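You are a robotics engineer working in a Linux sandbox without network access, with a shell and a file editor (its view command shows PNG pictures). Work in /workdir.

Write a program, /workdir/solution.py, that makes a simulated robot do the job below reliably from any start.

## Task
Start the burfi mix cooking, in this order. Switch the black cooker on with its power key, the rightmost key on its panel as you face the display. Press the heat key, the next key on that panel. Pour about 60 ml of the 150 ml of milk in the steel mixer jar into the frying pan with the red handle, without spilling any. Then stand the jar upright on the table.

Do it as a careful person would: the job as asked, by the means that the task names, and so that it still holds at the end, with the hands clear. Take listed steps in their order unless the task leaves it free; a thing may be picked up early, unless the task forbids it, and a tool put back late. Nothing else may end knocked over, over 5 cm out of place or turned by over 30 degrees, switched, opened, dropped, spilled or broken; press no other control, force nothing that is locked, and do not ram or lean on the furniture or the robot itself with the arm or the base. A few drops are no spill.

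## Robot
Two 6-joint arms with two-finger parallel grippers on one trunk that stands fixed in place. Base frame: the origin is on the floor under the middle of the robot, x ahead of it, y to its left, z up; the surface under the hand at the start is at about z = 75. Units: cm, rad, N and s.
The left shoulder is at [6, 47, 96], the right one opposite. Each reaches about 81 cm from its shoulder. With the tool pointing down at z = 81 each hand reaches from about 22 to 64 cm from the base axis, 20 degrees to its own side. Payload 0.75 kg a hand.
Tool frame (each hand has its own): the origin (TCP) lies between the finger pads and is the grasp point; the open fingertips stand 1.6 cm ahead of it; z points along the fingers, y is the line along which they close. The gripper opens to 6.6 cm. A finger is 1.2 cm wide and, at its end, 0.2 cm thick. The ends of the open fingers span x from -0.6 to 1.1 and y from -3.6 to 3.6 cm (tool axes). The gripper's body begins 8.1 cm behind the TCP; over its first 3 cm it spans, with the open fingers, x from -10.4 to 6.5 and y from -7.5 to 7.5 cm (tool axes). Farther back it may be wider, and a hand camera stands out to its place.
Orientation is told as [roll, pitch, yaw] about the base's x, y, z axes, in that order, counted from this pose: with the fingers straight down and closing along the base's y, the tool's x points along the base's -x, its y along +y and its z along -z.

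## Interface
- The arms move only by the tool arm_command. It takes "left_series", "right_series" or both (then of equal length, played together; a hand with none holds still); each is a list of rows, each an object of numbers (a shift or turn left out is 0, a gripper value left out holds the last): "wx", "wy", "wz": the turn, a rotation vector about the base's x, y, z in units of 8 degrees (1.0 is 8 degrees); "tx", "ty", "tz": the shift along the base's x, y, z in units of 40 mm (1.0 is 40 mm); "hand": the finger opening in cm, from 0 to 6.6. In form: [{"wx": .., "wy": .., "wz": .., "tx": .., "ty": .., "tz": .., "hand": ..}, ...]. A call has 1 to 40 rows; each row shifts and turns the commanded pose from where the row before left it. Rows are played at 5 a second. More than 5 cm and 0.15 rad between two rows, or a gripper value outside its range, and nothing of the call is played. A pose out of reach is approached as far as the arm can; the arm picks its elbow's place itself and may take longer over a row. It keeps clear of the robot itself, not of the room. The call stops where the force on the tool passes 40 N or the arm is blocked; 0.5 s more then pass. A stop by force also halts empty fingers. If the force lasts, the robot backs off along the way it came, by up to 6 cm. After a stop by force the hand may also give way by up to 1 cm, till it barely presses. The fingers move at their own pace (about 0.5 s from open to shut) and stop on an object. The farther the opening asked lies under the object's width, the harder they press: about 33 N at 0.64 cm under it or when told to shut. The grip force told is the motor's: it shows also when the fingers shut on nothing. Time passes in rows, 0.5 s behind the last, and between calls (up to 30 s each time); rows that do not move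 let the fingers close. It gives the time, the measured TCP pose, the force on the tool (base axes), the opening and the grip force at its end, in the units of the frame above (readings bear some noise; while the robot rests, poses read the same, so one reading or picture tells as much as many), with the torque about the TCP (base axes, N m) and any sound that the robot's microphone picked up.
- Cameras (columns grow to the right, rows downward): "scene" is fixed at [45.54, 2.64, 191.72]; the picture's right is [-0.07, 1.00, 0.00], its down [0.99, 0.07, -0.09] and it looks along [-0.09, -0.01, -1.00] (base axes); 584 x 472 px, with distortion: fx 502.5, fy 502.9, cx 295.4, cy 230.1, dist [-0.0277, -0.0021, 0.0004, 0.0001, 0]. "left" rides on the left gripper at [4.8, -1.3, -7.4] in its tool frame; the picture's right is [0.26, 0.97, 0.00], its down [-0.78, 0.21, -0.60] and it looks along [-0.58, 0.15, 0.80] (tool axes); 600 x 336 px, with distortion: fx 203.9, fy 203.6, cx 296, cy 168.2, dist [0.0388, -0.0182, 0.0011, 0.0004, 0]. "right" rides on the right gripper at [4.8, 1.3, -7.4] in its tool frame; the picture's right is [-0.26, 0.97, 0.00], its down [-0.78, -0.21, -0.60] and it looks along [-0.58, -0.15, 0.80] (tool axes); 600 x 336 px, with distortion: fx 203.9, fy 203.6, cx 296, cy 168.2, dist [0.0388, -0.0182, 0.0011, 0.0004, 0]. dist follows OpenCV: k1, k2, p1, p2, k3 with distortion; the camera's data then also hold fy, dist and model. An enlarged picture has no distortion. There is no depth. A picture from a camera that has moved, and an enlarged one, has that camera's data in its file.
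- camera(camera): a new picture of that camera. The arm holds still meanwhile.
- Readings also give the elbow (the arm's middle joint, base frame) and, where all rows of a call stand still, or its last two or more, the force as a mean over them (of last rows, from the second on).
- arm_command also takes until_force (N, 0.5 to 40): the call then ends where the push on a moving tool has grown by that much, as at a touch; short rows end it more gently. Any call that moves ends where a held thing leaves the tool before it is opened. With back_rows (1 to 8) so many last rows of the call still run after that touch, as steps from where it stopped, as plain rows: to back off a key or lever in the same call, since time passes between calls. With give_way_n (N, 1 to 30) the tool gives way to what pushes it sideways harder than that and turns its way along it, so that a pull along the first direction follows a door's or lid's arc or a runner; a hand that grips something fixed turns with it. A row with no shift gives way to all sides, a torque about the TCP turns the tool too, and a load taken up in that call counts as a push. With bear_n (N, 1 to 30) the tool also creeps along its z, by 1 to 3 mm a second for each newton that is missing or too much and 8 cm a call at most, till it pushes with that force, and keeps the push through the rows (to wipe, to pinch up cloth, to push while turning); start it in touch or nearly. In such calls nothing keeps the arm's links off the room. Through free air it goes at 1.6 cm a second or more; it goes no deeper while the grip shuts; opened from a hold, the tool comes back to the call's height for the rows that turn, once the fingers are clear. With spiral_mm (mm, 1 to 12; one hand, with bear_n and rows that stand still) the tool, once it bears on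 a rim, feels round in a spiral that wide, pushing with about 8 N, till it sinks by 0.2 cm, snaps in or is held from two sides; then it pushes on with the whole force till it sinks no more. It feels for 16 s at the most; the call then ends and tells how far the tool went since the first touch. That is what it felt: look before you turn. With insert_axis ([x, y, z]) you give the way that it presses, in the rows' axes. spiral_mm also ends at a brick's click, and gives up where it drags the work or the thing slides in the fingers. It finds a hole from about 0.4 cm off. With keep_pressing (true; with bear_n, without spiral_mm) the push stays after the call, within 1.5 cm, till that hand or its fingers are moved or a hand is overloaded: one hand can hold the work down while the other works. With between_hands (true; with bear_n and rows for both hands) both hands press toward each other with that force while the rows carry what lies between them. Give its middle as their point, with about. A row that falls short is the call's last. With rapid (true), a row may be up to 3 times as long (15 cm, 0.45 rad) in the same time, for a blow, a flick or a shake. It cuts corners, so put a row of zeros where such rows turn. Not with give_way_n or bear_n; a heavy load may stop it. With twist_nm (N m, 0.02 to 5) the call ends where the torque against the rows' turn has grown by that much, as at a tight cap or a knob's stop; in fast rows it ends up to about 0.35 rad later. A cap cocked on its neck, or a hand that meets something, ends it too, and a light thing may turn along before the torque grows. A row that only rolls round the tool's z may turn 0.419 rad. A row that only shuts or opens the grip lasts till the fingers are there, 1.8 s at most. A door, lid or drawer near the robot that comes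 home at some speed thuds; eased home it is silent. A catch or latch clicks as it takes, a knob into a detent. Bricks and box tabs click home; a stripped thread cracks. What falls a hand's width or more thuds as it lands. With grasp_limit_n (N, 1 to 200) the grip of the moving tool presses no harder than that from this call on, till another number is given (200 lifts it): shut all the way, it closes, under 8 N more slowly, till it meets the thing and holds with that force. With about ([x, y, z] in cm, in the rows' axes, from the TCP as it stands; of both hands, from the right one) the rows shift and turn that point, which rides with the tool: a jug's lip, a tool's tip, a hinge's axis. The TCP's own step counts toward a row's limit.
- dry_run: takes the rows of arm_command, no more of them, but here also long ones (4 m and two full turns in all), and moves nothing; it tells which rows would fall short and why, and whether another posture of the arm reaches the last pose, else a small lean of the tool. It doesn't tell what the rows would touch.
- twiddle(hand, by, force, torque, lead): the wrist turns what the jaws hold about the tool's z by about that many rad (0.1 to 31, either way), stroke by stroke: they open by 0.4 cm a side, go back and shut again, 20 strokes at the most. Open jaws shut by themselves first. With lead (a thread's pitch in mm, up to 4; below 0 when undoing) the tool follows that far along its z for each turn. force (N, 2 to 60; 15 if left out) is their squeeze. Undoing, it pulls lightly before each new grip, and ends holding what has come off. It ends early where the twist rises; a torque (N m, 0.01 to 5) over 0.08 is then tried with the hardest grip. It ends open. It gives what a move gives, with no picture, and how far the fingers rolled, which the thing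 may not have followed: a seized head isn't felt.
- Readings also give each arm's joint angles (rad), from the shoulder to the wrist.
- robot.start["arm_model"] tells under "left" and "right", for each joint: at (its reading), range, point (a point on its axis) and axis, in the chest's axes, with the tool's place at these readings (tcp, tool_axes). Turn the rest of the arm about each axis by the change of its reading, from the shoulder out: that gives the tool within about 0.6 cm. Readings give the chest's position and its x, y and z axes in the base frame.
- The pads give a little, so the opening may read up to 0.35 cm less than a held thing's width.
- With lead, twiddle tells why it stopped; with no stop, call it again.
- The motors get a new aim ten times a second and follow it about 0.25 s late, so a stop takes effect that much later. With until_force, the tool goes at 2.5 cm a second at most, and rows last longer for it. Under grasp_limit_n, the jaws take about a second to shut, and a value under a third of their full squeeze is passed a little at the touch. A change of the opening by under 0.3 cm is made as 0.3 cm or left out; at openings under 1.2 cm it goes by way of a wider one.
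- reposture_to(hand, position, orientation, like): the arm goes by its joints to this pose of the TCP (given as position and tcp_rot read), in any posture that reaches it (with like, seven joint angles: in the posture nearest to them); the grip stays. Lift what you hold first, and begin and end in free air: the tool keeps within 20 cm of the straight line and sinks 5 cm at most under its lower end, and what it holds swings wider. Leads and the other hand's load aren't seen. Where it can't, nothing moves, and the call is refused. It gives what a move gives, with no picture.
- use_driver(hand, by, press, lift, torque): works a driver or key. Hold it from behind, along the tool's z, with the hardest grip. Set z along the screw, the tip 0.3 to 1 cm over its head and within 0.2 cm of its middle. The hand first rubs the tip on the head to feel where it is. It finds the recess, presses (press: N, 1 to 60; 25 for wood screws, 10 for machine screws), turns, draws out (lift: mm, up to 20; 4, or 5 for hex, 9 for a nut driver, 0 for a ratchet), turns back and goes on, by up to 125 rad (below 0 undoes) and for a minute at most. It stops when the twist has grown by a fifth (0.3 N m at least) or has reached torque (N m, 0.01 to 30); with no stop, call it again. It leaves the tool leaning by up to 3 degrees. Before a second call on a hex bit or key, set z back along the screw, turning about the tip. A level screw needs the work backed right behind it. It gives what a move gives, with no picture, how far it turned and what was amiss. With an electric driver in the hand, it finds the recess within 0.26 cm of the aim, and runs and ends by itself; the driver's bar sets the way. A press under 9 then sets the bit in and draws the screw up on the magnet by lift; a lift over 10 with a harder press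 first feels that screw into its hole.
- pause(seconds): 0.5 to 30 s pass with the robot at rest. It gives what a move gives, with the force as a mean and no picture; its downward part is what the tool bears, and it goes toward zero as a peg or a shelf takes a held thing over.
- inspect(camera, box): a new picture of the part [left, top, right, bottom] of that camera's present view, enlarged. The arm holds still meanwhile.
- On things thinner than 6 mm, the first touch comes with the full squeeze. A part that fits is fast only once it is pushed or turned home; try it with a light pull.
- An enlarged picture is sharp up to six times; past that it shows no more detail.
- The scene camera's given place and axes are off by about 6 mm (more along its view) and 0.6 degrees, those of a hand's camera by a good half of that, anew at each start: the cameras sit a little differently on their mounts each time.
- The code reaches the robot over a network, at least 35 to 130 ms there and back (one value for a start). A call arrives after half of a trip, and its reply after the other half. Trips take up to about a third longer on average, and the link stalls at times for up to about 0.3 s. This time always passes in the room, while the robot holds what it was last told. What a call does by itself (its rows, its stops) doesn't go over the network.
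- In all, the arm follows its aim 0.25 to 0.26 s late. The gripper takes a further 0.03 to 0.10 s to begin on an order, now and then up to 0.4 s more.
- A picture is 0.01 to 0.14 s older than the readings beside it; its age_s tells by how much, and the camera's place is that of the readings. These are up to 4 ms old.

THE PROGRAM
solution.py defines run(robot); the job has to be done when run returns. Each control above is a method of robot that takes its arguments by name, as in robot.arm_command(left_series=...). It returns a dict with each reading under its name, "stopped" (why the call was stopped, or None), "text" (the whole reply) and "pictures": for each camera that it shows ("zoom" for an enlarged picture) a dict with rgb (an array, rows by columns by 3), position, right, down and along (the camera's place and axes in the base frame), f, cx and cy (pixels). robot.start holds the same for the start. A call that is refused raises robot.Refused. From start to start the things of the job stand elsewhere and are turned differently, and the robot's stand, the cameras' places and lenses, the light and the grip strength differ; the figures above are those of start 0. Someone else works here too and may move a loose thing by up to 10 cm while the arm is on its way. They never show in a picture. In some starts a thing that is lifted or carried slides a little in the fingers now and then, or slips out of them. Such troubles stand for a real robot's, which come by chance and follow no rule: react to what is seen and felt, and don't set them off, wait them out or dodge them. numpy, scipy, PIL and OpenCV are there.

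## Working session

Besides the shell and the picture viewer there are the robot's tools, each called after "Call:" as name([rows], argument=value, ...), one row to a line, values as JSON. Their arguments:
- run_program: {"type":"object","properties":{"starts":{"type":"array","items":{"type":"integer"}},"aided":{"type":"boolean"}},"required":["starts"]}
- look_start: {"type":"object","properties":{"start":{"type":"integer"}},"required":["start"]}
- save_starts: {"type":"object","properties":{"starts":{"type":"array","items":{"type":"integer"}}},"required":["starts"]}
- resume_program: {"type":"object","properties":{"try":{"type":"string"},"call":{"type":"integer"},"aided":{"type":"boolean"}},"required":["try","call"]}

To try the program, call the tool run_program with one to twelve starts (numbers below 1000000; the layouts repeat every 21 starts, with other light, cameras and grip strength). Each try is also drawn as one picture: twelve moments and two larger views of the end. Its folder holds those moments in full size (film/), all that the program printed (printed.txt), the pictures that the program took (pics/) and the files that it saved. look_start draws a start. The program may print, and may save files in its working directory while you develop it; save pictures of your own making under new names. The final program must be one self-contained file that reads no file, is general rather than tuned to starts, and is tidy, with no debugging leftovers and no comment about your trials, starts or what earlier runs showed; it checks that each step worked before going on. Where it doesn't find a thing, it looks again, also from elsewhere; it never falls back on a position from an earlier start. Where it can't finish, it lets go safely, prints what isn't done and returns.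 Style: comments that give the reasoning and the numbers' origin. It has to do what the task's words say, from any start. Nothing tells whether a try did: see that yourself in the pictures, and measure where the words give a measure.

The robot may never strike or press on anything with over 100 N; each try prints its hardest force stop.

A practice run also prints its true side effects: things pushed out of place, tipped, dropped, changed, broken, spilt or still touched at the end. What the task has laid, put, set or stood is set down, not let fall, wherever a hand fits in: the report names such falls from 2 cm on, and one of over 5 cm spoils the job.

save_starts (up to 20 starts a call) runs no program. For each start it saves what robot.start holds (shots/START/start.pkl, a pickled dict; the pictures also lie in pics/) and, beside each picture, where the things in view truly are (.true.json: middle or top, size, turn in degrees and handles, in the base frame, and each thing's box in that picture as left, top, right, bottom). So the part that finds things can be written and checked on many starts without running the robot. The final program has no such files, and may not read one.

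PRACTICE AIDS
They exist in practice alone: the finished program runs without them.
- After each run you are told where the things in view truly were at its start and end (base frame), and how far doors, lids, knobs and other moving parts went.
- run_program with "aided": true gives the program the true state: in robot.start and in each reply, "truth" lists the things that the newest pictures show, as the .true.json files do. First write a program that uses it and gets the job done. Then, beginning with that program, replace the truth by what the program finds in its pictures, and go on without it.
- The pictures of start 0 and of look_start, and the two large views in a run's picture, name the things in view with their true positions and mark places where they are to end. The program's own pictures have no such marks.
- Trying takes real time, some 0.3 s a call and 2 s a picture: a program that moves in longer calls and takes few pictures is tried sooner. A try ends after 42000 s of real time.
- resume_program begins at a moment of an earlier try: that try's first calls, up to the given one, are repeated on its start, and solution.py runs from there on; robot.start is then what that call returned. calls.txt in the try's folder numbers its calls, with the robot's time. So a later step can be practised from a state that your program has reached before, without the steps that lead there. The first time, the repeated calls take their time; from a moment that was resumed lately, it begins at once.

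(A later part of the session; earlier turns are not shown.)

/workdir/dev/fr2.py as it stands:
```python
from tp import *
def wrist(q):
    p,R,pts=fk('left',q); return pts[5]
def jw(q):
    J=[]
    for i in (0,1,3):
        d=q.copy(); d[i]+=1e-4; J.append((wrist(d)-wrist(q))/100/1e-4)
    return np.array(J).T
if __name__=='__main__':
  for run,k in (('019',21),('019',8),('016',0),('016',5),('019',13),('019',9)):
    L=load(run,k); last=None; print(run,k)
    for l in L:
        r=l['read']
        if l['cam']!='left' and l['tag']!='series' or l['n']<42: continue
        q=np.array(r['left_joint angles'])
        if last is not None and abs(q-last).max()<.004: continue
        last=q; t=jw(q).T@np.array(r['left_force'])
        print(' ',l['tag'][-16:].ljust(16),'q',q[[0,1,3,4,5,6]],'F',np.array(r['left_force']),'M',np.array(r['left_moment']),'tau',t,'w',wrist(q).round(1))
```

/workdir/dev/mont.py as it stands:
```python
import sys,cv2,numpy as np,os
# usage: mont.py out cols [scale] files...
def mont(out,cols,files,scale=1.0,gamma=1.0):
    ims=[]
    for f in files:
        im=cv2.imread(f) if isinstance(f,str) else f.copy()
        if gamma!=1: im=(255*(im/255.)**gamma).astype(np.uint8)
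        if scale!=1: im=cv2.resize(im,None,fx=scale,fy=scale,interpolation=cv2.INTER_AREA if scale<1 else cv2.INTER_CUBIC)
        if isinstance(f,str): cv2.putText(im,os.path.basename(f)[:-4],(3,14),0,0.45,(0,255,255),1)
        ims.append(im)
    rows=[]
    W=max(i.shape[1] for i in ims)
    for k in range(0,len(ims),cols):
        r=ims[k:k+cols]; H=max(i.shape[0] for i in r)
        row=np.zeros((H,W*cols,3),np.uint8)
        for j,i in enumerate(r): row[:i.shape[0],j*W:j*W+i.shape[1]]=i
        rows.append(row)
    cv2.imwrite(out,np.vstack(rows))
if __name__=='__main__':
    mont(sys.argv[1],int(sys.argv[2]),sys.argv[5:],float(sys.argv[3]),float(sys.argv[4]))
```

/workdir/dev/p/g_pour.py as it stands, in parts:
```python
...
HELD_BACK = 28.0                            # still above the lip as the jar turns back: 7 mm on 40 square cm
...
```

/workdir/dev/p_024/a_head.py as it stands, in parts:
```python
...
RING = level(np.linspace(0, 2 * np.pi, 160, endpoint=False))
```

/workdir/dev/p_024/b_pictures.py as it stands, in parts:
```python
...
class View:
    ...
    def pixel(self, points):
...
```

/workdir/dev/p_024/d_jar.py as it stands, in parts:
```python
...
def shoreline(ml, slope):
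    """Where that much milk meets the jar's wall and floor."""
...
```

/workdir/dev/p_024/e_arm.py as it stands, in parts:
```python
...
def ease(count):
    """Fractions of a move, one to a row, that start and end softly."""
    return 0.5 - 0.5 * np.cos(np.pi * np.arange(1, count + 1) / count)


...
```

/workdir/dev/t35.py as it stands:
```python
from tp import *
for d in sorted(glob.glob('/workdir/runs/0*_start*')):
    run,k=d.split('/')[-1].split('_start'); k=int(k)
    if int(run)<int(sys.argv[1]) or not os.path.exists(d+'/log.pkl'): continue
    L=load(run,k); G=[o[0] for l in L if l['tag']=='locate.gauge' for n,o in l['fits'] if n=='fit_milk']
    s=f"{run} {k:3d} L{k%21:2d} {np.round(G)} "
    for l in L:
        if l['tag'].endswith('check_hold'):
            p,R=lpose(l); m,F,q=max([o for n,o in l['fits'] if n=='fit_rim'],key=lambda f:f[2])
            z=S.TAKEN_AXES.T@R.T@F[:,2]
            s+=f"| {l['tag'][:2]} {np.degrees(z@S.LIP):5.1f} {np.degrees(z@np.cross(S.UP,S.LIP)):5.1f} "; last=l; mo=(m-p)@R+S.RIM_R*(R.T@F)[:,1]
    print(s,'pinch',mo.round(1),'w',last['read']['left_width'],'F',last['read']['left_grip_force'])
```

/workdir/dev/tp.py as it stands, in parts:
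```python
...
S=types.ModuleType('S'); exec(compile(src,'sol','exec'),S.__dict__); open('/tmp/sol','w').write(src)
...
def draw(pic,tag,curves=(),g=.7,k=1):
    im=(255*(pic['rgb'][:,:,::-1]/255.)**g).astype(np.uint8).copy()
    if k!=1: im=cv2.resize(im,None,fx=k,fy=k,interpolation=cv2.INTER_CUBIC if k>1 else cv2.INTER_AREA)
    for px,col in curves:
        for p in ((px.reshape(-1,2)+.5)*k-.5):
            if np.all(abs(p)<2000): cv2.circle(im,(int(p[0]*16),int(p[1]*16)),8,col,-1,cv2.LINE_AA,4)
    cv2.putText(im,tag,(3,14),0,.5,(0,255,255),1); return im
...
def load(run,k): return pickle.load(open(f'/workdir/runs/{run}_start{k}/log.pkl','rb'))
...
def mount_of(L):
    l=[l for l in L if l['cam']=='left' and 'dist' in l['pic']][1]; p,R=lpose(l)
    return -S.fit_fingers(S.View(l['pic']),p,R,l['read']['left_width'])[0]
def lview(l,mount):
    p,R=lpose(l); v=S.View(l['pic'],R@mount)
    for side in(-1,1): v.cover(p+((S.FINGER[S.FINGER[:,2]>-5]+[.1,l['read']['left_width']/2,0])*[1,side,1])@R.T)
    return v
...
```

Call:
run_program(starts=[336,357,378,328,349,333,338,340])

```text
start 336: the program ran to its end; ended at 148 s after 105 calls; force stops 1, the hardest at 40 N; side effects: none; picture: runs/026_start336/film.png
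truly, at the start (base frame, cm): power key middle [31.5, -17.5, 81.1], slid to -0.0 (shut 0.0, open 0.0); heat key middle [31.5, -15.2, 81.1], slid to -0.0 (shut 0.0, open 0.0); mixer jar middle [27.9, 24.8, 80.1], turned 78.0 degrees; frying pan middle [52.8, -3.2, 85.4], turned 41.0 degrees; plus key middle [31.5, 5.2, 81.1], slid to -0.0 (shut 0.0, open 0.0); minus key middle [31.5, 7.5, 81.1], slid to -0.0 (shut 0.0, open 0.0); induction cooker middle [48.2, -5.0, 78.1], turned 90.0 degrees; ghee lump middle [46.2, -27.2, 76.3]; checked towel middle [30.5, -34.2, 75.4], its own corners [[36.2, -44.8, 75.1], [35.9, -22.4, 75.1], [24.0, -24.0, 76.3], [24.4, -45.9, 75.7]], 34% lying open; flowered plate middle [48.7, -29.1, 76.0], turned 90.0 degrees; polythene sheet middle [52.3, -26.7, 76.4], its own corners [[58.5, -30.9, 77.1], [51.3, -19.4, 77.6], [51.4, -20.7, 77.7], [56.8, -30.8, 79.7]], 44% lying open; white plate middle [54.9, 25.5, 76.0], turned 90.0 degrees
truly, at the end (base frame, cm): power key middle [31.5, -17.5, 81.1], slid to -0.0 (shut 0.0, open 0.0); heat key middle [31.5, -15.2, 81.1], slid to -0.0 (shut 0.0, open 0.0); mixer jar middle [27.7, 24.6, 80.1], turned 73.0 degrees; frying pan middle [52.8, -3.2, 85.4], turned 41.0 degrees; minus key middle [31.5, 7.5, 81.1], slid to -0.0 (shut 0.0, open 0.0); plus key middle [31.5, 5.2, 81.1], slid to -0.0 (shut 0.0, open 0.0); mixer jar lid middle [27.8, 42.5, 76.9], turned 90.0 degrees; steel tumbler middle [30.5, -56.0, 80.0], turned 90.0 degrees; checked towel middle [30.5, -34.2, 75.4], its own corners [[36.2, -44.8, 75.1], [35.9, -22.4, 75.1], [24.0, -24.0, 76.3], [24.4, -45.9, 75.7]], 34% lying open; wooden paddle middle [38.2, 41.2, 75.5], turned 90.0 degrees; ghee jar lid middle [29.5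, -66.5, 84.4], turned -110.0 degrees; speed knob middle [28.4, 52.7, 80.0], turned to 0.0 degrees (shut 0.0, open 120.0); ghee jar middle [29.5, -66.5, 79.9], turned -110.0 degrees; burfi portion middle [46.8, 44.9, 77.1]; ghee lump middle [46.2, -27.2, 76.3]; peanut bowl middle [49.0, -50.5, 77.1], turned 90.0 degrees
truly, parts that move: power key slides from 0 (shut) to 0 (open) mm: -0 at the start, -0 to -0 on the way, -0 at the end; heat key slides from 0 (shut) to 0 (open) mm: -0 at the start, -0 to -0 on the way, -0 at the end; plus key slides from 0 (shut) to 0 (open) mm: -0 at the start, -0 to -0 on the way, -0 at the end; minus key slides from 0 (shut) to 0 (open) mm: -0 at the start, -0 to -0 on the way, -0 at the end; speed knob turns from 0 (shut) to 120 (open) degrees: 0 at the start, 0 to 0 on the way, 0 at the end; grinding rotor turns from 0 (shut) to 360 (open) degrees: -0 at the start, -0 to -0 on the way, 0 at the end
pan off [4.26 7.93 0.  ]
guess off [ 2.84 -9.59  0.  ]
inspect True
stood off [-0.46  3.97  0.  ]
take False
inspect True
take True
pour pan off [-7.08  3.73  0.  ]
!! 83 pour stopped in row 20 (left hand): the force on the tool passed its limit at 40 N (the readings are from after the stop); the commanded pose is now the measured one
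inspect True
Both keys were pressed, 54 ml were poured, and the jar stands upright.

start 357: the program ran to its end; ended at 174 s after 128 calls; force stops 1, the hardest at 40 N; side effects: none; picture: runs/026_start357/film.png
truly, at the start (base frame, cm): power key middle [31.5, -17.5, 81.1], slid to -0.0 (shut 0.0, open 0.0); heat key middle [31.5, -15.2, 81.1], slid to -0.0 (shut 0.0, open 0.0); mixer jar middle [27.9, 24.8, 80.1], turned 78.0 degrees; frying pan middle [52.8, -3.2, 85.4], turned 41.0 degrees; plus key middle [31.5, 5.2, 81.1], slid to -0.0 (shut 0.0, open 0.0); minus key middle [31.5, 7.5, 81.1], slid to -0.0 (shut 0.0, open 0.0); ghee lump middle [46.2, -27.2, 76.3]; checked towel middle [30.5, -34.2, 75.4], its own corners [[36.2, -44.8, 75.1], [35.9, -22.4, 75.1], [24.0, -24.0, 76.3], [24.4, -45.9, 75.7]], 34% lying open; flowered plate middle [48.7, -29.1, 76.0], turned 90.0 degrees; induction cooker middle [48.2, -5.0, 78.1], turned 90.0 degrees; polythene sheet middle [52.3, -26.7, 76.4], its own corners [[58.5, -30.9, 77.1], [51.3, -19.4, 77.6], [51.4, -20.7, 77.7], [56.8, -30.8, 79.7]], 44% lying open; peanut bowl middle [49.0, -50.5, 77.1], turned 90.0 degrees; steel tumbler middle [30.5, -56.0, 80.0], turned 90.0 degrees
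truly, at the end (base frame, cm): power key middle [31.5, -17.5, 81.1], slid to -0.0 (shut 0.0, open 0.0); heat key middle [31.5, -15.2, 81.1], slid to -0.0 (shut 0.0, open 0.0); mixer jar middle [27.9, 24.9, 80.1], turned 75.0 degrees; frying pan middle [52.8, -3.2, 85.4], turned 41.0 degrees; grinding rotor middle [27.9, 24.9, 79.0], turned to 0.0 degrees (shut 0.0, open 360.0); minus key middle [31.5, 7.5, 81.1], slid to -0.0 (shut 0.0, open 0.0); plus key middle [31.5, 5.2, 81.1], slid to -0.0 (shut 0.0, open 0.0); steel tumbler middle [30.5, -56.0, 80.0], turned 90.0 degrees; mixer jar lid middle [27.8, 42.5, 76.9], turned 90.0 degrees; checked towel middle [30.5, -34.2, 75.4], its own corners [[36.2, -44.8, 75.1], [35.9, -22.4, 75.1], [24.0, -24.0, 76.3], [24.4, -45.9, 75.7]], 34% lying open; wooden paddle middle [38.2, 41.2, 75.5], turned 90.0 degrees; ghee jar lid middle [29.5, -66.5, 84.4], turned -110.0 degrees; speed knob middle [28.4, 52.7, 80.0], turned to 0.0 degrees (shut 0.0, open 120.0); ghee jar middle [29.5, -66.5, 79.9], turned -110.0 degrees; burfi portion middle [46.8, 44.9, 77.1]; ghee lump middle [46.2, -27.2, 76.3]
truly, parts that move: power key slides from 0 (shut) to 0 (open) mm: -0 at the start, -0 to -0 on the way, -0 at the end; heat key slides from 0 (shut) to 0 (open) mm: -0 at the start, -0 to -0 on the way, -0 at the end; plus key slides from 0 (shut) to 0 (open) mm: -0 at the start, -0 to -0 on the way, -0 at the end; minus key slides from 0 (shut) to 0 (open) mm: -0 at the start, -0 to -0 on the way, -0 at the end; speed knob turns from 0 (shut) to 120 (open) degrees: 0 at the start, 0 to 0 on the way, 0 at the end; grinding rotor turns from 0 (shut) to 360 (open) degrees: 0 at the start, 0 to 0 on the way, 0 at the end
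pan off [-3.24  8.4   0.  ]
guess off [-8.31 -5.56  0.  ]
inspect False
inspect True
stood off [3.73 1.45 0.  ]
take False
inspect True
take True
pour pan off [-7.66  2.31  0.  ]
!! 106 pour stopped in row 19 (left hand): the force on the tool passed its limit at 40 N (the readings are from after the stop); the commanded pose is now the measured one
inspect True
Both keys were pressed, 52 ml were poured, and the jar stands upright.

start 378: the program ran to its end; ended at 232 s after 171 calls; force stops 2, the hardest at 40 N; side effects: none; picture: runs/026_start378/film.png
truly, at the start (base frame, cm): power key middle [31.5, -17.5, 81.1], slid to -0.0 (shut 0.0, open 0.0); heat key middle [31.5, -15.2, 81.1], slid to -0.0 (shut 0.0, open 0.0); mixer jar middle [27.9, 24.8, 80.1], turned 78.0 degrees; frying pan middle [52.8, -3.2, 85.4], turned 41.0 degrees; minus key middle [31.4, 7.5, 81.1], slid to -0.0 (shut 0.0, open 0.0); plus key middle [31.4, 5.2, 81.1], slid to -0.0 (shut 0.0, open 0.0); induction cooker middle [48.2, -5.0, 78.1], turned 90.0 degrees; ghee lump middle [46.2, -27.2, 76.3]; checked towel middle [30.5, -34.2, 75.4], its own corners [[36.2, -44.8, 75.1], [36.0, -22.4, 75.1], [24.1, -24.0, 76.3], [24.4, -45.9, 75.7]], 34% lying open; flowered plate middle [48.7, -29.1, 76.0], turned 90.0 degrees; polythene sheet middle [52.3, -26.7, 76.4], its own corners [[58.5, -30.9, 77.1], [51.3, -19.4, 77.6], [51.4, -20.7, 77.7], [56.8, -30.8, 79.7]], 44% lying open; white plate middle [54.9, 25.5, 76.0], turned 90.0 degrees
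truly, at the end (base frame, cm): power key middle [31.5, -17.5, 81.1], slid to -0.0 (shut 0.0, open 0.0); heat key middle [31.5, -15.2, 81.1], slid to -0.0 (shut 0.0, open 0.0); mixer jar middle [28.0, 24.2, 80.1], turned 63.0 degrees; frying pan middle [52.8, -3.2, 85.4], turned 41.0 degrees; minus key middle [31.4, 7.5, 81.1], slid to -0.0 (shut 0.0, open 0.0); plus key middle [31.4, 5.2, 81.1], slid to -0.0 (shut 0.0, open 0.0); steel tumbler middle [30.5, -56.0, 80.0], turned 90.0 degrees; mixer jar lid middle [27.8, 42.5, 76.9], turned 90.0 degrees; checked towel middle [30.5, -34.2, 75.4], its own corners [[36.2, -44.8, 75.1], [36.0, -22.4, 75.1], [24.1, -24.0, 76.3], [24.4, -45.9, 75.7]], 34% lying open; wooden paddle middle [38.2, 41.3, 75.5], turned 90.0 degrees; ghee jar lid middle [29.5, -66.5, 84.4], turned -110.0 degrees; speed knob middle [28.4, 52.7, 80.0], turned to 0.0 degrees (shut 0.0, open 120.0); ghee jar middle [29.5, -66.5, 79.9], turned -110.0 degrees; burfi portion middle [46.7, 44.9, 77.1]; ghee lump middle [46.2, -27.2, 76.3]; peanut bowl middle [49.0, -50.5, 77.1], turned 90.0 degrees
truly, parts that move: power key slides from 0 (shut) to 0 (open) mm: -0 at the start, -0 to -0 on the way, -0 at the end; heat key slides from 0 (shut) to 0 (open) mm: -0 at the start, -0 to -0 on the way, -0 at the end; minus key slides from 0 (shut) to 0 (open) mm: -0 at the start, -0 to -0 on the way, -0 at the end; plus key slides from 0 (shut) to 0 (open) mm: -0 at the start, -0 to -0 on the way, -0 at the end; speed knob turns from 0 (shut) to 120 (open) degrees: 0 at the start, 0 to 0 on the way, 0 at the end; grinding rotor turns from 0 (shut) to 360 (open) degrees: 0.1 at the start, 0.1 to 0.2 on the way, 0.2 at the end
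pan off [4.33 7.89 0.  ]
guess off [-4.96  8.69  0.  ]
inspect False
inspect False
inspect True
stood off [ 5.51 -8.34  0.  ]
take False
inspect True
take True
pour pan off [7.82 1.69 0.  ]
!! 105 pour stopped in row 20 (left hand): the force on the tool passed its limit at 40 N (the readings are from after the stop); the commanded pose is now the measured one
inspect True
take True
!! 147 pour stopped in row 17 (left hand): the force on the tool passed its limit at 40 N (the readings are from after the stop); the commanded pose is now the measured one
inspect True
Both keys were pressed, 60 ml were poured, and the jar stands upright.

start 328: the program ran to its end; ended at 160 s after 120 calls; force stops 0; side effects: none; picture: runs/026_start328/film.png
truly, at the start (base frame, cm): power key middle [31.5, -12.5, 81.1], slid to -0.0 (shut 0.0, open 0.0); heat key middle [31.5, -10.2, 81.1], slid to -0.0 (shut 0.0, open 0.0); mixer jar middle [26.9, 25.6, 80.1], turned 86.0 degrees; frying pan middle [54.2, 1.5, 85.4], turned -116.0 degrees; minus key middle [31.5, 12.5, 81.1], slid to -0.0 (shut 0.0, open 0.0); plus key middle [31.5, 10.2, 81.1], slid to -0.0 (shut 0.0, open 0.0); induction cooker middle [48.2, 0.0, 78.1], turned 90.0 degrees; checked towel middle [30.5, -29.2, 75.4], its own corners [[36.2, -39.8, 75.1], [35.9, -17.4, 75.1], [24.0, -19.0, 76.3], [24.4, -40.9, 75.7]], 34% lying open; ghee lump middle [46.2, -22.2, 76.3]; white plate middle [54.9, 30.5, 76.0], turned 90.0 degrees; wooden paddle middle [38.2, 46.2, 75.5], turned 90.0 degrees; flowered plate middle [48.7, -24.1, 76.0], turned 90.0 degrees; polythene sheet middle [52.3, -21.7, 76.4], its own corners [[58.5, -25.9, 77.1], [51.3, -14.4, 77.6], [51.4, -15.7, 77.7],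 [56.8, -25.8, 79.7]], 44% lying open; mixer jar lid middle [27.8, 47.5, 76.9], turned 90.0 degrees
truly, at the end (base frame, cm): power key middle [31.4, -12.5, 81.1], slid to -0.0 (shut 0.0, open 0.0); heat key middle [31.4, -10.2, 81.1], slid to -0.0 (shut 0.0, open 0.0); mixer jar middle [27.0, 25.4, 80.1], turned 81.0 degrees; frying pan middle [54.2, 1.5, 85.4], turned -116.0 degrees; minus key middle [31.5, 12.5, 81.1], slid to -0.0 (shut 0.0, open 0.0); plus key middle [31.5, 10.2, 81.1], slid to -0.0 (shut 0.0, open 0.0); steel tumbler middle [30.5, -51.0, 80.0], turned 90.0 degrees; ghee jar lid middle [29.5, -61.5, 84.4], turned -110.0 degrees; mixer jar lid middle [27.8, 47.5, 76.9], turned 90.0 degrees; checked towel middle [30.5, -29.2, 75.4], its own corners [[36.2, -39.8, 75.1], [35.9, -17.4, 75.1], [24.0, -19.0, 76.3], [24.4, -40.9, 75.7]], 34% lying open; ghee jar middle [29.5, -61.5, 79.9], turned -110.0 degrees; wooden paddle middle [38.2, 46.2, 75.5], turned 90.0 degrees; speed knob middle [28.4, 57.7, 80.0], turned to 0.0 degrees (shut 0.0, open 120.0); cardamom jar lid middle [31.0, -71.5, 83.2], turned -120.0 degrees; peanut bowl middle [49.0, -45.5, 77.1], turned 90.0 degrees; cardamom jar middle [31.0, -71.5, 79.3], turned -120.0 degrees
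truly, parts that move: power key slides from 0 (shut) to 0 (open) mm: -0 at the start, -0 to -0 on the way, -0 at the end; heat key slides from 0 (shut) to 0 (open) mm: -0 at the start, -0 to -0 on the way, -0 at the end; minus key slides from 0 (shut) to 0 (open) mm: -0 at the start, -0 to -0 on the way, -0 at the end; plus key slides from 0 (shut) to 0 (open) mm: -0 at the start, -0 to -0 on the way, -0 at the end; speed knob turns from 0 (shut) to 120 (open) degrees: 0 at the start, 0 to 0 on the way, 0 at the end; grinding rotor turns from 0 (shut) to 360 (open) degrees: 0 at the start, 0 to 0 on the way, -0 at the end
keys off
guess off [-8.9   4.55  0.  ]
inspect True
stood off [-0.19 -4.    0.  ]
take False
inspect True
take True
pour pan off [-1.21  7.91  0.  ]
inspect True
Both keys were pressed, 57 ml were poured, and the jar stands upright.

start 349: the program ran to its end; ended at 194 s after 132 calls; force stops 0; side effects: none; picture: runs/026_start349/film.png
truly, at the start (base frame, cm): power key middle [31.5, -12.5, 81.1], slid to -0.0 (shut 0.0, open 0.0); heat key middle [31.5, -10.2, 81.1], slid to -0.0 (shut 0.0, open 0.0); mixer jar middle [26.9, 25.6, 80.1], turned 86.0 degrees; frying pan middle [54.2, 1.6, 85.4], turned -116.0 degrees; minus key middle [31.4, 12.5, 81.1], slid to -0.0 (shut 0.0, open 0.0); plus key middle [31.4, 10.2, 81.1], slid to -0.0 (shut 0.0, open 0.0); checked towel middle [30.5, -29.2, 75.4], its own corners [[36.2, -39.8, 75.1], [36.0, -17.4, 75.1], [24.1, -19.0, 76.3], [24.4, -40.9, 75.7]], 34% lying open; induction cooker middle [48.2, 0.0, 78.1], turned 90.0 degrees; white plate middle [54.9, 30.5, 76.0], turned 90.0 degrees; ghee lump middle [46.2, -22.2, 76.3]; wooden paddle middle [38.2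, 46.3, 75.5], turned 90.0 degrees; flowered plate middle [48.7, -24.1, 76.0], turned 90.0 degrees; mixer jar lid middle [27.8, 47.5, 76.9], turned 90.0 degrees; polythene sheet middle [52.3, -21.7, 76.4], its own corners [[58.5, -25.9, 77.1], [51.3, -14.4, 77.6], [51.4, -15.7, 77.7], [56.8, -25.8, 79.7]], 44% lying open; burfi portion middle [46.7, 49.9, 77.1]
truly, at the end (base frame, cm): power key middle [31.5, -12.5, 81.1], slid to -0.0 (shut 0.0, open 0.0); heat key middle [31.5, -10.2, 81.1], slid to -0.0 (shut 0.0, open 0.0); mixer jar middle [26.9, 25.2, 80.1], turned 81.0 degrees; frying pan middle [54.2, 1.6, 85.4], turned -116.0 degrees; minus key middle [31.4, 12.5, 81.1], slid to -0.0 (shut 0.0, open 0.0); plus key middle [31.4, 10.2, 81.1], slid to -0.0 (shut 0.0, open 0.0); steel tumbler middle [30.5, -51.0, 80.0], turned 90.0 degrees; ghee jar lid middle [29.5, -61.5, 84.4], turned -110.0 degrees; mixer jar lid middle [27.8, 47.5, 76.9], turned 90.0 degrees; checked towel middle [30.5, -29.2, 75.4], its own corners [[36.2, -39.8, 75.1], [36.0, -17.4, 75.1], [24.1, -19.0, 76.3], [24.4, -40.9, 75.7]], 34% lying open; ghee jar middle [29.5, -61.5, 79.9], turned -110.0 degrees; wooden paddle middle [38.2, 46.3, 75.5], turned 90.0 degrees; speed knob middle [28.4, 57.7, 80.0], turned to 0.0 degrees (shut 0.0, open 120.0); cardamom jar lid middle [31.0, -71.5, 83.2], turned -120.0 degrees; peanut bowl middle [49.0, -45.5, 77.1], turned 90.0 degrees; white plate middle [54.9, 30.5, 76.0], turned 90.0 degrees
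truly, parts that move: power key slides from 0 (shut) to 0 (open) mm: -0 at the start, -0 to -0 on the way, -0 at the end; heat key slides from 0 (shut) to 0 (open) mm: -0 at the start, -0 to -0 on the way, -0 at the end; minus key slides from 0 (shut) to 0 (open) mm: -0 at the start, -0 to -0 on the way, -0 at the end; plus key slides from 0 (shut) to 0 (open) mm: -0 at the start, -0 to -0 on the way, -0 at the end; speed knob turns from 0 (shut) to 120 (open) degrees: 0 at the start, 0 to 0 on the way, 0 at the end; grinding rotor turns from 0 (shut) to 360 (open) degrees: 0 at the start, 0 to 0 on the way, 0 at the end
pan off [ 1.68 -8.84  0.  ]
guess off [9.63 2.71 0.  ]
inspect True
stood off [ 0.58 -1.91  0.  ]
take True
pour pan off [ 8.   -0.28  0.  ]
inspect True
take True
inspect True
Both keys were pressed, 63 ml were poured, and the jar stands upright.

start 333: the program ran to its end; ended at 151 s after 108 calls; force stops 0; side effects: none; picture: runs/026_start333/film.png
truly, at the start (base frame, cm): power key middle [31.5, -12.5, 81.1], slid to -0.0 (shut 0.0, open 0.0); heat key middle [31.5, -10.2, 81.1], slid to -0.0 (shut 0.0, open 0.0); mixer jar middle [26.1, 22.9, 80.1], turned -107.0 degrees; frying pan middle [54.6, 2.3, 85.4], turned -11.0 degrees; minus key middle [31.5, 12.5, 81.1], slid to -0.0 (shut 0.0, open 0.0); plus key middle [31.5, 10.2, 81.1], slid to -0.0 (shut 0.0, open 0.0); induction cooker middle [48.2, 0.0, 78.1], turned 90.0 degrees; checked towel middle [30.5, -29.2, 75.4], its own corners [[36.2, -39.8, 75.1], [35.9, -17.4, 75.1], [24.0, -19.0, 76.3], [24.4, -40.9, 75.7]], 34% lying open; ghee lump middle [46.2, -22.2, 76.3]; white plate middle [54.9, 30.5, 76.0], turned 90.0 degrees; flowered plate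 middle [48.7, -24.1, 76.0], turned 90.0 degrees; wooden paddle middle [38.2, 46.2, 75.5], turned 90.0 degrees; polythene sheet middle [52.3, -21.7, 76.4], its own corners [[58.5, -25.9, 77.1], [51.3, -14.4, 77.6], [51.4, -15.7, 77.7], [56.8, -25.8, 79.7]], 44% lying open; mixer jar lid middle [27.8, 47.5, 76.9], turned 90.0 degrees
truly, at the end (base frame, cm): power key middle [31.5, -12.5, 81.1], slid to -0.0 (shut 0.0, open 0.0); heat key middle [31.5, -10.2, 81.1], slid to -0.0 (shut 0.0, open 0.0); mixer jar middle [26.2, 22.7, 80.1], turned -116.0 degrees; frying pan middle [54.6, 2.3, 85.4], turned -11.0 degrees; minus key middle [31.5, 12.5, 81.1], slid to -0.0 (shut 0.0, open 0.0); plus key middle [31.5, 10.2, 81.1], slid to -0.0 (shut 0.0, open 0.0); steel tumbler middle [30.5, -51.0, 80.0], turned 90.0 degrees; ghee jar lid middle [29.5, -61.5, 84.4], turned -110.0 degrees; checked towel middle [30.5, -29.2, 75.4], its own corners [[36.2, -39.8, 75.1], [35.9, -17.4, 75.1], [24.0, -19.0, 76.3], [24.4, -40.9, 75.7]], 34% lying open; ghee jar middle [29.5, -61.5, 79.9], turned -110.0 degrees; mixer jar lid middle [27.8, 47.5, 76.9], turned 90.0 degrees; wooden paddle middle [38.2, 46.2, 75.5], turned 90.0 degrees; cardamom jar lid middle [31.0, -71.5, 83.2], turned -120.0 degrees; peanut bowl middle [49.0, -45.5, 77.1], turned 90.0 degrees; speed knob middle [28.4, 57.7, 80.0], turned to 0.0 degrees (shut 0.0, open 120.0); cardamom jar middle [31.0, -71.5, 79.3], turned -120.0 degrees
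truly, parts that move: power key slides from 0 (shut) to 0 (open) mm: -0 at the start, -0 to -0 on the way, -0 at the end; heat key slides from 0 (shut) to 0 (open) mm: -0 at the start, -0 to -0 on the way, -0 at the end; minus key slides from 0 (shut) to 0 (open) mm: -0 at the start, -0 to -0 on the way, -0 at the end; plus key slides from 0 (shut) to 0 (open) mm: -0 at the start, -0 to -0 on the way, -0 at the end; speed knob turns from 0 (shut) to 120 (open) degrees: 0 at the start, 0 to 0 on the way, 0 at the end; grinding rotor turns from 0 (shut) to 360 (open) degrees: 0.2 at the start, 0.2 to 0.3 on the way, 0.3 at the end
keys off
guess off [-9.96 -0.91  0.  ]
inspect True
stood off [-1.95  0.46  0.  ]
take True
pour pan off [4.61 6.54 0.  ]
inspect True
Both keys were pressed, 63 ml were poured, and the jar stands upright.

start 338: the program ran to its end; ended at 168 s after 111 calls; force stops 0; side effects: none; picture: runs/026_start338/film.png
truly, at the start (base frame, cm): power key middle [36.4, -7.5, 81.1], slid to -0.0 (shut 0.0, open 0.0); heat key middle [36.4, -5.2, 81.1], slid to -0.0 (shut 0.0, open 0.0); mixer jar middle [30.9, 37.8, 80.1], turned 114.0 degrees; frying pan middle [52.0, 5.1, 85.4], turned -63.0 degrees; minus key middle [36.4, 17.5, 81.1], slid to -0.0 (shut 0.0, open 0.0); plus key middle [36.4, 15.2, 81.1], slid to -0.0 (shut 0.0, open 0.0); wooden paddle middle [43.2, 51.2, 75.5], turned 90.0 degrees; white plate middle [59.9, 35.5, 76.0], turned 90.0 degrees; induction cooker middle [53.2, 5.0, 78.1], turned 90.0 degrees; mixer jar lid middle [32.8, 52.5, 76.9], turned 90.0 degrees; checked towel middle [35.5, -24.2, 75.4], its own corners [[41.2, -34.8, 75.1], [40.9, -12.4, 75.1], [29.0, -14.0, 76.3], [29.4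, -35.9, 75.7]], 34% lying open; burfi portion middle [51.8, 54.9, 77.1]; ghee lump middle [51.2, -17.2, 76.3]; speed knob middle [33.4, 62.7, 80.0], turned to 0.0 degrees (shut 0.0, open 120.0); flowered plate middle [53.7, -19.1, 76.0], turned 90.0 degrees; polythene sheet middle [57.3, -16.7, 76.4], its own corners [[63.5, -20.9, 77.1], [56.3, -9.4, 77.6], [56.4, -10.7, 77.7], [61.8, -20.8, 79.7]], 44% lying open
truly, at the end (base frame, cm): power key middle [36.5, -7.5, 81.1], slid to -0.0 (shut 0.0, open 0.0); heat key middle [36.5, -5.2, 81.1], slid to -0.0 (shut 0.0, open 0.0); mixer jar middle [31.1, 37.6, 80.1], turned 106.0 degrees; frying pan middle [52.0, 5.1, 85.4], turned -63.0 degrees; mixer jar lid middle [32.8, 52.5, 76.9], turned 90.0 degrees; ghee jar lid middle [34.5, -56.5, 84.4], turned -110.0 degrees; minus key middle [36.5, 17.5, 81.1], slid to -0.0 (shut 0.0, open 0.0); steel tumbler middle [35.5, -46.0, 80.0], turned 90.0 degrees; plus key middle [36.5, 15.2, 81.1], slid to -0.0 (shut 0.0, open 0.0); wooden paddle middle [43.2, 51.2, 75.5], turned 90.0 degrees; speed knob middle [33.4, 62.7, 80.0], turned to 0.0 degrees (shut 0.0, open 120.0); ghee jar middle [34.5, -56.5, 79.9], turned -110.0 degrees; cardamom jar lid middle [36.0, -66.5, 83.2], turned -120.0 degrees; checked towel middle [35.5, -24.2, 75.4], its own corners [[41.2, -34.8, 75.1], [40.9, -12.4, 75.1], [29.0, -14.0, 76.3], [29.4, -35.9, 75.7]], 34% lying open; burfi portion middle [51.8, 54.9, 77.1]; cardamom jar middle [36.0, -66.5, 79.3], turned -120.0 degrees
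truly, parts that move: power key slides from 0 (shut) to 0 (open) mm: -0 at the start, -0 to -0 on the way, -0 at the end; heat key slides from 0 (shut) to 0 (open) mm: -0 at the start, -0 to -0 on the way, -0 at the end; minus key slides from 0 (shut) to 0 (open) mm: -0 at the start, -0 to -0 on the way, -0 at the end; plus key slides from 0 (shut) to 0 (open) mm: -0 at the start, -0 to -0 on the way, -0 at the end; speed knob turns from 0 (shut) to 120 (open) degrees: 0 at the start, 0 to 0 on the way, 0 at the end; grinding rotor turns from 0 (shut) to 360 (open) degrees: -0.2 at the start, -0.2 to -0.2 on the way, -0.2 at the end
pan off [-8.47 -3.04  0.  ]
guess off [-9.83 -1.85  0.  ]
inspect True
stood off [1.07 1.69 0.  ]
take True
pour pan off [ 8.  -0.1  0. ]
inspect True
Both keys were pressed, 57 ml were poured, and the jar stands upright.

start 340: the program ran to its end; ended at 164 s after 114 calls; force stops 0; side effects: none; picture: runs/026_start340/film.png
truly, at the start (base frame, cm): power key middle [31.4, -12.5, 81.1], slid to -0.0 (shut 0.0, open 0.0); heat key middle [31.4, -10.2, 81.1], slid to -0.0 (shut 0.0, open 0.0); mixer jar middle [29.4, 26.2, 80.1], turned -26.0 degrees; frying pan middle [46.5, -0.8, 85.4], turned -64.0 degrees; minus key middle [31.4, 12.5, 81.1], slid to -0.0 (shut 0.0, open 0.0); plus key middle [31.4, 10.2, 81.1], slid to -0.0 (shut 0.0, open 0.0); induction cooker middle [48.2, 0.0, 78.1], turned 90.0 degrees; checked towel middle [30.5, -29.2, 75.4], its own corners [[36.2, -39.8, 75.1], [35.9, -17.4, 75.1], [24.0, -19.0, 76.3], [24.4, -40.9, 75.7]], 34% lying open; ghee lump middle [46.2, -22.2, 76.3]; flowered plate middle [48.7, -24.1, 76.0], turned 90.0 degrees; polythene sheet middle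 [52.3, -21.7, 76.4], its own corners [[58.5, -25.9, 77.1], [51.3, -14.4, 77.6], [51.4, -15.7, 77.7], [56.8, -25.8, 79.7]], 44% lying open; white plate middle [54.9, 30.5, 76.0], turned 90.0 degrees; wooden paddle middle [38.2, 46.2, 75.5], turned 90.0 degrees; mixer jar lid middle [27.8, 47.5, 76.9], turned 90.0 degrees
truly, at the end (base frame, cm): power key middle [31.4, -12.5, 81.1], slid to -0.0 (shut 0.0, open 0.0); heat key middle [31.4, -10.2, 81.1], slid to -0.0 (shut 0.0, open 0.0); mixer jar middle [29.4, 26.0, 80.1], turned -32.0 degrees; frying pan middle [46.5, -0.8, 85.4], turned -64.0 degrees; minus key middle [31.5, 12.5, 81.1], slid to -0.0 (shut 0.0, open 0.0); plus key middle [31.5, 10.2, 81.1], slid to -0.0 (shut 0.0, open 0.0); steel tumbler middle [30.5, -51.0, 80.0], turned 90.0 degrees; ghee jar lid middle [29.5, -61.5, 84.4], turned -110.0 degrees; mixer jar lid middle [27.8, 47.5, 76.9], turned 90.0 degrees; wooden paddle middle [38.2, 46.2, 75.5], turned 90.0 degrees; checked towel middle [30.5, -29.2, 75.4], its own corners [[36.2, -39.8, 75.1], [35.9, -17.4, 75.1], [24.0, -19.0, 76.3], [24.4, -40.9, 75.7]], 34% lying open; ghee jar middle [29.5, -61.5, 79.9], turned -110.0 degrees; speed knob middle [28.4, 57.7, 80.0], turned to 0.0 degrees (shut 0.0, open 120.0); cardamom jar lid middle [31.0, -71.5, 83.2], turned -120.0 degrees; peanut bowl middle [49.0, -45.5, 77.1], turned 90.0 degrees; white plate middle [54.9, 30.5, 76.0], turned 90.0 degrees
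truly, parts that move: power key slides from 0 (shut) to 0 (open) mm: -0 at the start, -0 to -0 on the way, -0 at the end; heat key slides from 0 (shut) to 0 (open) mm: -0 at the start, -0 to -0 on the way, -0 at the end; minus key slides from 0 (shut) to 0 (open) mm: -0 at the start, -0 to -0 on the way, -0 at the end; plus key slides from 0 (shut) to 0 (open) mm: -0 at the start, -0 to -0 on the way, -0 at the end; speed knob turns from 0 (shut) to 120 (open) degrees: 0 at the start, 0 to 0 on the way, 0 at the end; grinding rotor turns from 0 (shut) to 360 (open) degrees: 0 at the start, 0 to 0.1 on the way, 0.1 at the end
keys off
guess off [-5.66  8.25  0.  ]
inspect True
stood off [-0.64  1.9   0.  ]
take True
pour pan off [4.82 6.39 0.  ]
inspect True
Both keys were pressed, 61 ml were poured, and the jar stands upright.
```

```bash
cd /workdir/dev
python t34.py 25; python t35.py 25 | cut -c1-170; python t31.py 026 336 357 378 328 349 333 338 340 >/dev/null
```

```text
25 313 L19 before 146 poured 68.1 | rad  -4.1 tan  -3.2 hinge   4.2 | stood rad  -4.3 tan  -1.4 zerr 0.2
25 314 L20 before 149 poured 62.4 | rad  -1.5 tan   2.4 hinge   1.3 | stood rad  -1.2 tan   0.4 zerr 0.6
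25 315 L 0 before 148 poured 59.9 | rad   0.0 tan   4.5 hinge  -0.0 | stood rad   1.7 tan   4.0 zerr 1.0
25 316 L 1 before 150 poured 65.7 | rad   0.0 tan  -4.7 hinge   0.2 | stood rad   0.3 tan  -5.1 zerr -0.3
25 318 L 3 before 151 poured 62.0 | rad   0.3 tan   2.5 hinge  -0.3 | stood rad   0.7 tan   2.0 zerr 0.6
25 320 L 5 before 150 poured 61.3 | rad  -1.0 tan   4.3 hinge   0.8 | stood rad  -1.1 tan   2.2 zerr 0.8
26 328 L13 before 150 poured 56.8 | rad  -3.0 tan  -0.9 hinge   3.0 | stood rad  -1.9 tan   1.0 zerr 0.6
26 333 L18 before 150 poured 62.9 | rad  -1.1 tan   0.0 hinge   1.1 | stood rad  -1.3 tan  -1.3 zerr 0.3
26 336 L 0 before 149 poured 54.2 | rad   0.6 tan   4.6 hinge  -0.5 | stood rad   1.8 tan   3.9 zerr 1.0
26 338 L 2 before 150 poured 56.7 | rad  -0.6 tan  -0.3 hinge   0.6 | stood rad  -0.9 tan  -0.5 zerr 0.3
26 340 L 4 before 147 poured 61.2 | rad  -1.9 tan  -0.3 hinge   1.9 | stood rad  -1.1 tan  -0.1 zerr 0.4
26 349 L13 before 149 poured 46.3 | rad  -3.2 tan  -1.0 hinge   3.2 | stood rad  -2.8 tan  -0.5 zerr 0.5
26 357 L 0 before 150 poured 51.9 | rad  -0.7 tan   4.8 hinge   0.7 | stood rad   1.7 tan   4.3 zerr 1.0
26 378 L 0 before 150 poured 34.4 | rad  -0.2 tan   4.2 hinge   0.2 | stood rad   1.0 tan   5.2 zerr 1.0Traceback (most recent call last):
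  File "/workdir/dev/t35.py", line 12, in <module>
    print(s,'pinch',mo.round(1),'w',last['read']['left_width'],'F',last['read']['left_grip_force'])
                    ^^
NameError: name 'mo' is not defined
```

View /workdir/view/a.png

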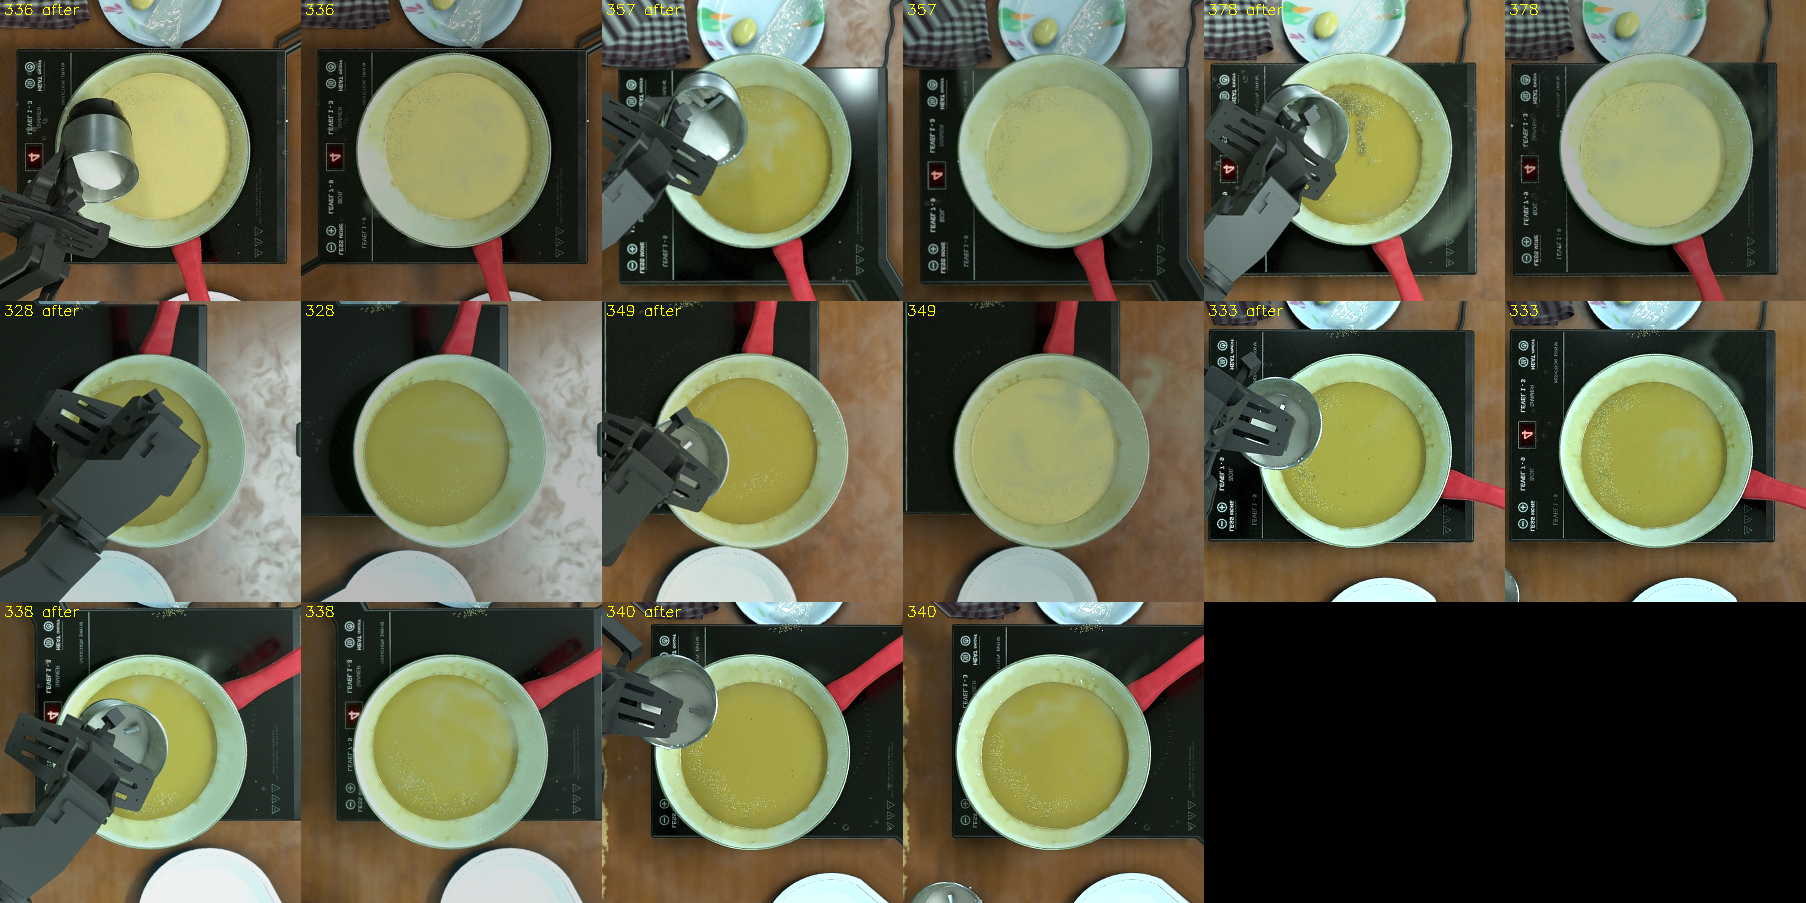

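```bash
cd /workdir/dev && python t35.py 26 | cut -c1-230; python t31.py 026 349 378 357 | cut -c1-140
```

```text
026 328 L13 [149. 150.  94.] | ta   3.3  -0.8 | po   3.1   0.1 | po   3.1   0.2 | st   3.0   0.3  pinch [ 0.4  0.2 -1. ] w 0.26 F 24.7
026 333 L18 [150.  87.] | ta   1.5  -1.3 | po   1.6  -1.5 | po   1.0  -2.4 | st   0.6  -1.9  pinch [ 0.6  0.2 -0.7] w 0.4 F 32.7
026 336 L 0 [147. 149.  95.] | ta   1.7  -2.7 | po   1.6  -2.8 | po   1.8  -2.7 | st   1.7  -2.8  pinch [ 0.4  0.2 -1.6] w 0.33 F 32.9
026 338 L 2 [150.  93.  94.  93.] | ta   0.9   0.2 | po   1.0  -0.5 | po   0.8  -0.5 | po   0.7  -0.6 | po   1.5  -1.0 | po   1.5  -1.0 | po   1.5  -1.0 | st   1.2  -0.0  pinch [ 0.6  0.3 -1.7] w 0.38 F 27.1
026 340 L 4 [147.  86.] | ta   0.2   0.2 | po  -0.4  -0.0 | po  -0.1   0.1 | po   0.0  -0.2 | po  -0.1  -0.3 | st   0.3   0.2  pinch [ 0.6  0.3 -1.8] w 0.29 F 32.0
026 349 L13 [149. 103.  86.] | ta  -0.9  -0.5 | po  -0.8  -0.9 | po   1.5  -0.7 | st  -1.6  -4.3 | ta   1.8  -1.7 | po   0.5  -1.6 | st   0.4  -1.0  pinch [ 0.4  0.2 -1.1] w 0.26 F 29.4
026 357 L 0 [ 88. 147. 153.  92.  68. 150. 156.  97. 148. 150.  98.] | ta   0.7  -1.2 | po   1.0  -2.2 | po   0.5  -3.1 | st   0.4  -2.6  pinch [ 0.3  0.2 -0.4] w 0.25 F 33.4
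026 378 L 0 [152. 151. 150. 116.  92.  90.] | ta   2.4  -2.3 | po   2.4  -2.8 | po   2.7  -3.0 | st   0.3  -3.8 | ta   0.4  -2.2 | po   0.4  -2.6 | po   0.5  -2.8 | po   0.3  -2.1 | st   0.5  -1.8  pinch [ 0.8  0.2 -1.5] w 0.43 F 
== 349 zerr   0.5 panerr [ 0.6 -1.8] gauges [(149, 1.83), (103, 1.72), (86, 1.89)]
   gauge est 21.6 q 1.82 1.58 up [-3.2  1.4]
   gauge est 23.7 q 1.82 1.68 up [-3.   1.6]
   gauge est 20.7 q 1.83 1.44 up [-3.4  0.9]
== 378 zerr   1.0 panerr [-1.1  0.4] gauges [(152, 1.46), (151, 1.43), (150, 1.5), (116, 1.47), (92, 1.45), (90, 1.49)]
   gauge est 22.6 q 1.49 1.36 up [3.5 2.4]
   gauge est 21.8 q 1.44 1.44 up [3.4 2.4]
   gauge est 25.4 q 1.43 1.10 up [2.9 2.6]
   gauge est 21.3 q 1.45 1.10 up [3.5 2.2]
   gauge est 16.9 q 1.46 1.25 up [3.7 1.3]
== 357 zerr   1.0 panerr [ 0.9 -0.2] gauges [(88, 0.66), (147, 1.26), (153, 1.09), (92, 0.81), (68, 0.61), (150, 0.66), (156, 0.64), (97, 0.
   gauge est 21.4 q 1.56 1.60 up [4.1 2.8]
   gauge est 21.2 q 1.56 1.60 up [3.5 3.3]
```

```bash
cd /workdir/dev && cat > t38.py <<'E'
from tp import *
ims=[]
for k in map(int,sys.argv[2:]):
  L=load(sys.argv[1],k); mt=mount_of(L)
  for l in L:
    if l['tag']=='locate.gauge':
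        v=lview(l,mt); m,F,q=l['fits'][0][1]
        if q<1: continue
        cur=[(v.pixel(m+S.RIM_R*S.RING[::2]@F.T),(0,0,255))]; t=f"{k} n{l['n']} q {q:.2f}"
        for n,o in l['fits'][1:]:
            up=o[1]@F; cur.append((v.pixel(m+S.shoreline(o[0],-up[:2]/up[2])[::2]@F.T),(255,0,0))); t+=f" ml {o[0]:.0f} {o[2]:.2f}"
        print(t,'off',(np.array(l['read']['left_position'])-S.VANTAGE-m).round(1),'up',np.degrees(F[:2,2]).round(1))
        ims.append(draw(l['pic'],t,cur,k=.6))
mont('/workdir/view/a.png',5,ims)
E
python t38.py 026 357 338
```

```text
357 n52 q 1.41 ml 88 0.66 off [ 8.6 -0.3 -0.4] up [3.9 5.8]
357 n54 q 1.43 ml 147 1.26 off [ 8.6 -0.3 -0.4] up [3.9 4.6]
357 n56 q 1.44 ml 153 1.09 off [ 8.6 -0.3 -0.4] up [4.2 5.4]
357 n58 q 1.42 ml 92 0.81 off [ 8.7 -0.3 -0.4] up [3.4 5.3]
357 n64 q 1.45 ml 68 0.61 off [ 9.2  1.9 -1.2] up [-2.8 -2.1]
357 n66 q 1.46 ml 150 0.66 off [ 9.2  2.  -1.2] up [-4.7 -3.2]
357 n68 q 1.46 ml 156 0.64 off [ 9.2  2.  -1.2] up [-4.3 -2.2]
357 n70 q 1.42 ml 97 0.85 off [ 9.1  1.8 -1.2] up [-0.4  3.2]
357 n75 q 1.40 ml 148 1.79 off [-0.  -0.5  0.2] up [4.7 2.4]
357 n84 q 1.40 ml 150 1.77 off [-0.  -0.5 -0. ] up [4.4 2.3]
357 n126 q 1.40 ml 98 1.70 off [2.6 0.3 1.3] up [4.7 3.2]
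338 n52 q 1.33 ml 150 1.56 off [-0.6  0.6 -0.3] up [-0.6  0.4]
338 n105 q 1.34 ml 93 1.44 off [-0.1  0.3 -0.8] up [-0.   0.7]
338 n107 q 1.34 ml 94 1.43 off [-0.2  0.2 -0.8] up [-0.   0.5]
338 n109 q 1.34 ml 93 1.51 off [-0.2  0.2 -0.8] up [-0.4  0.3]
```

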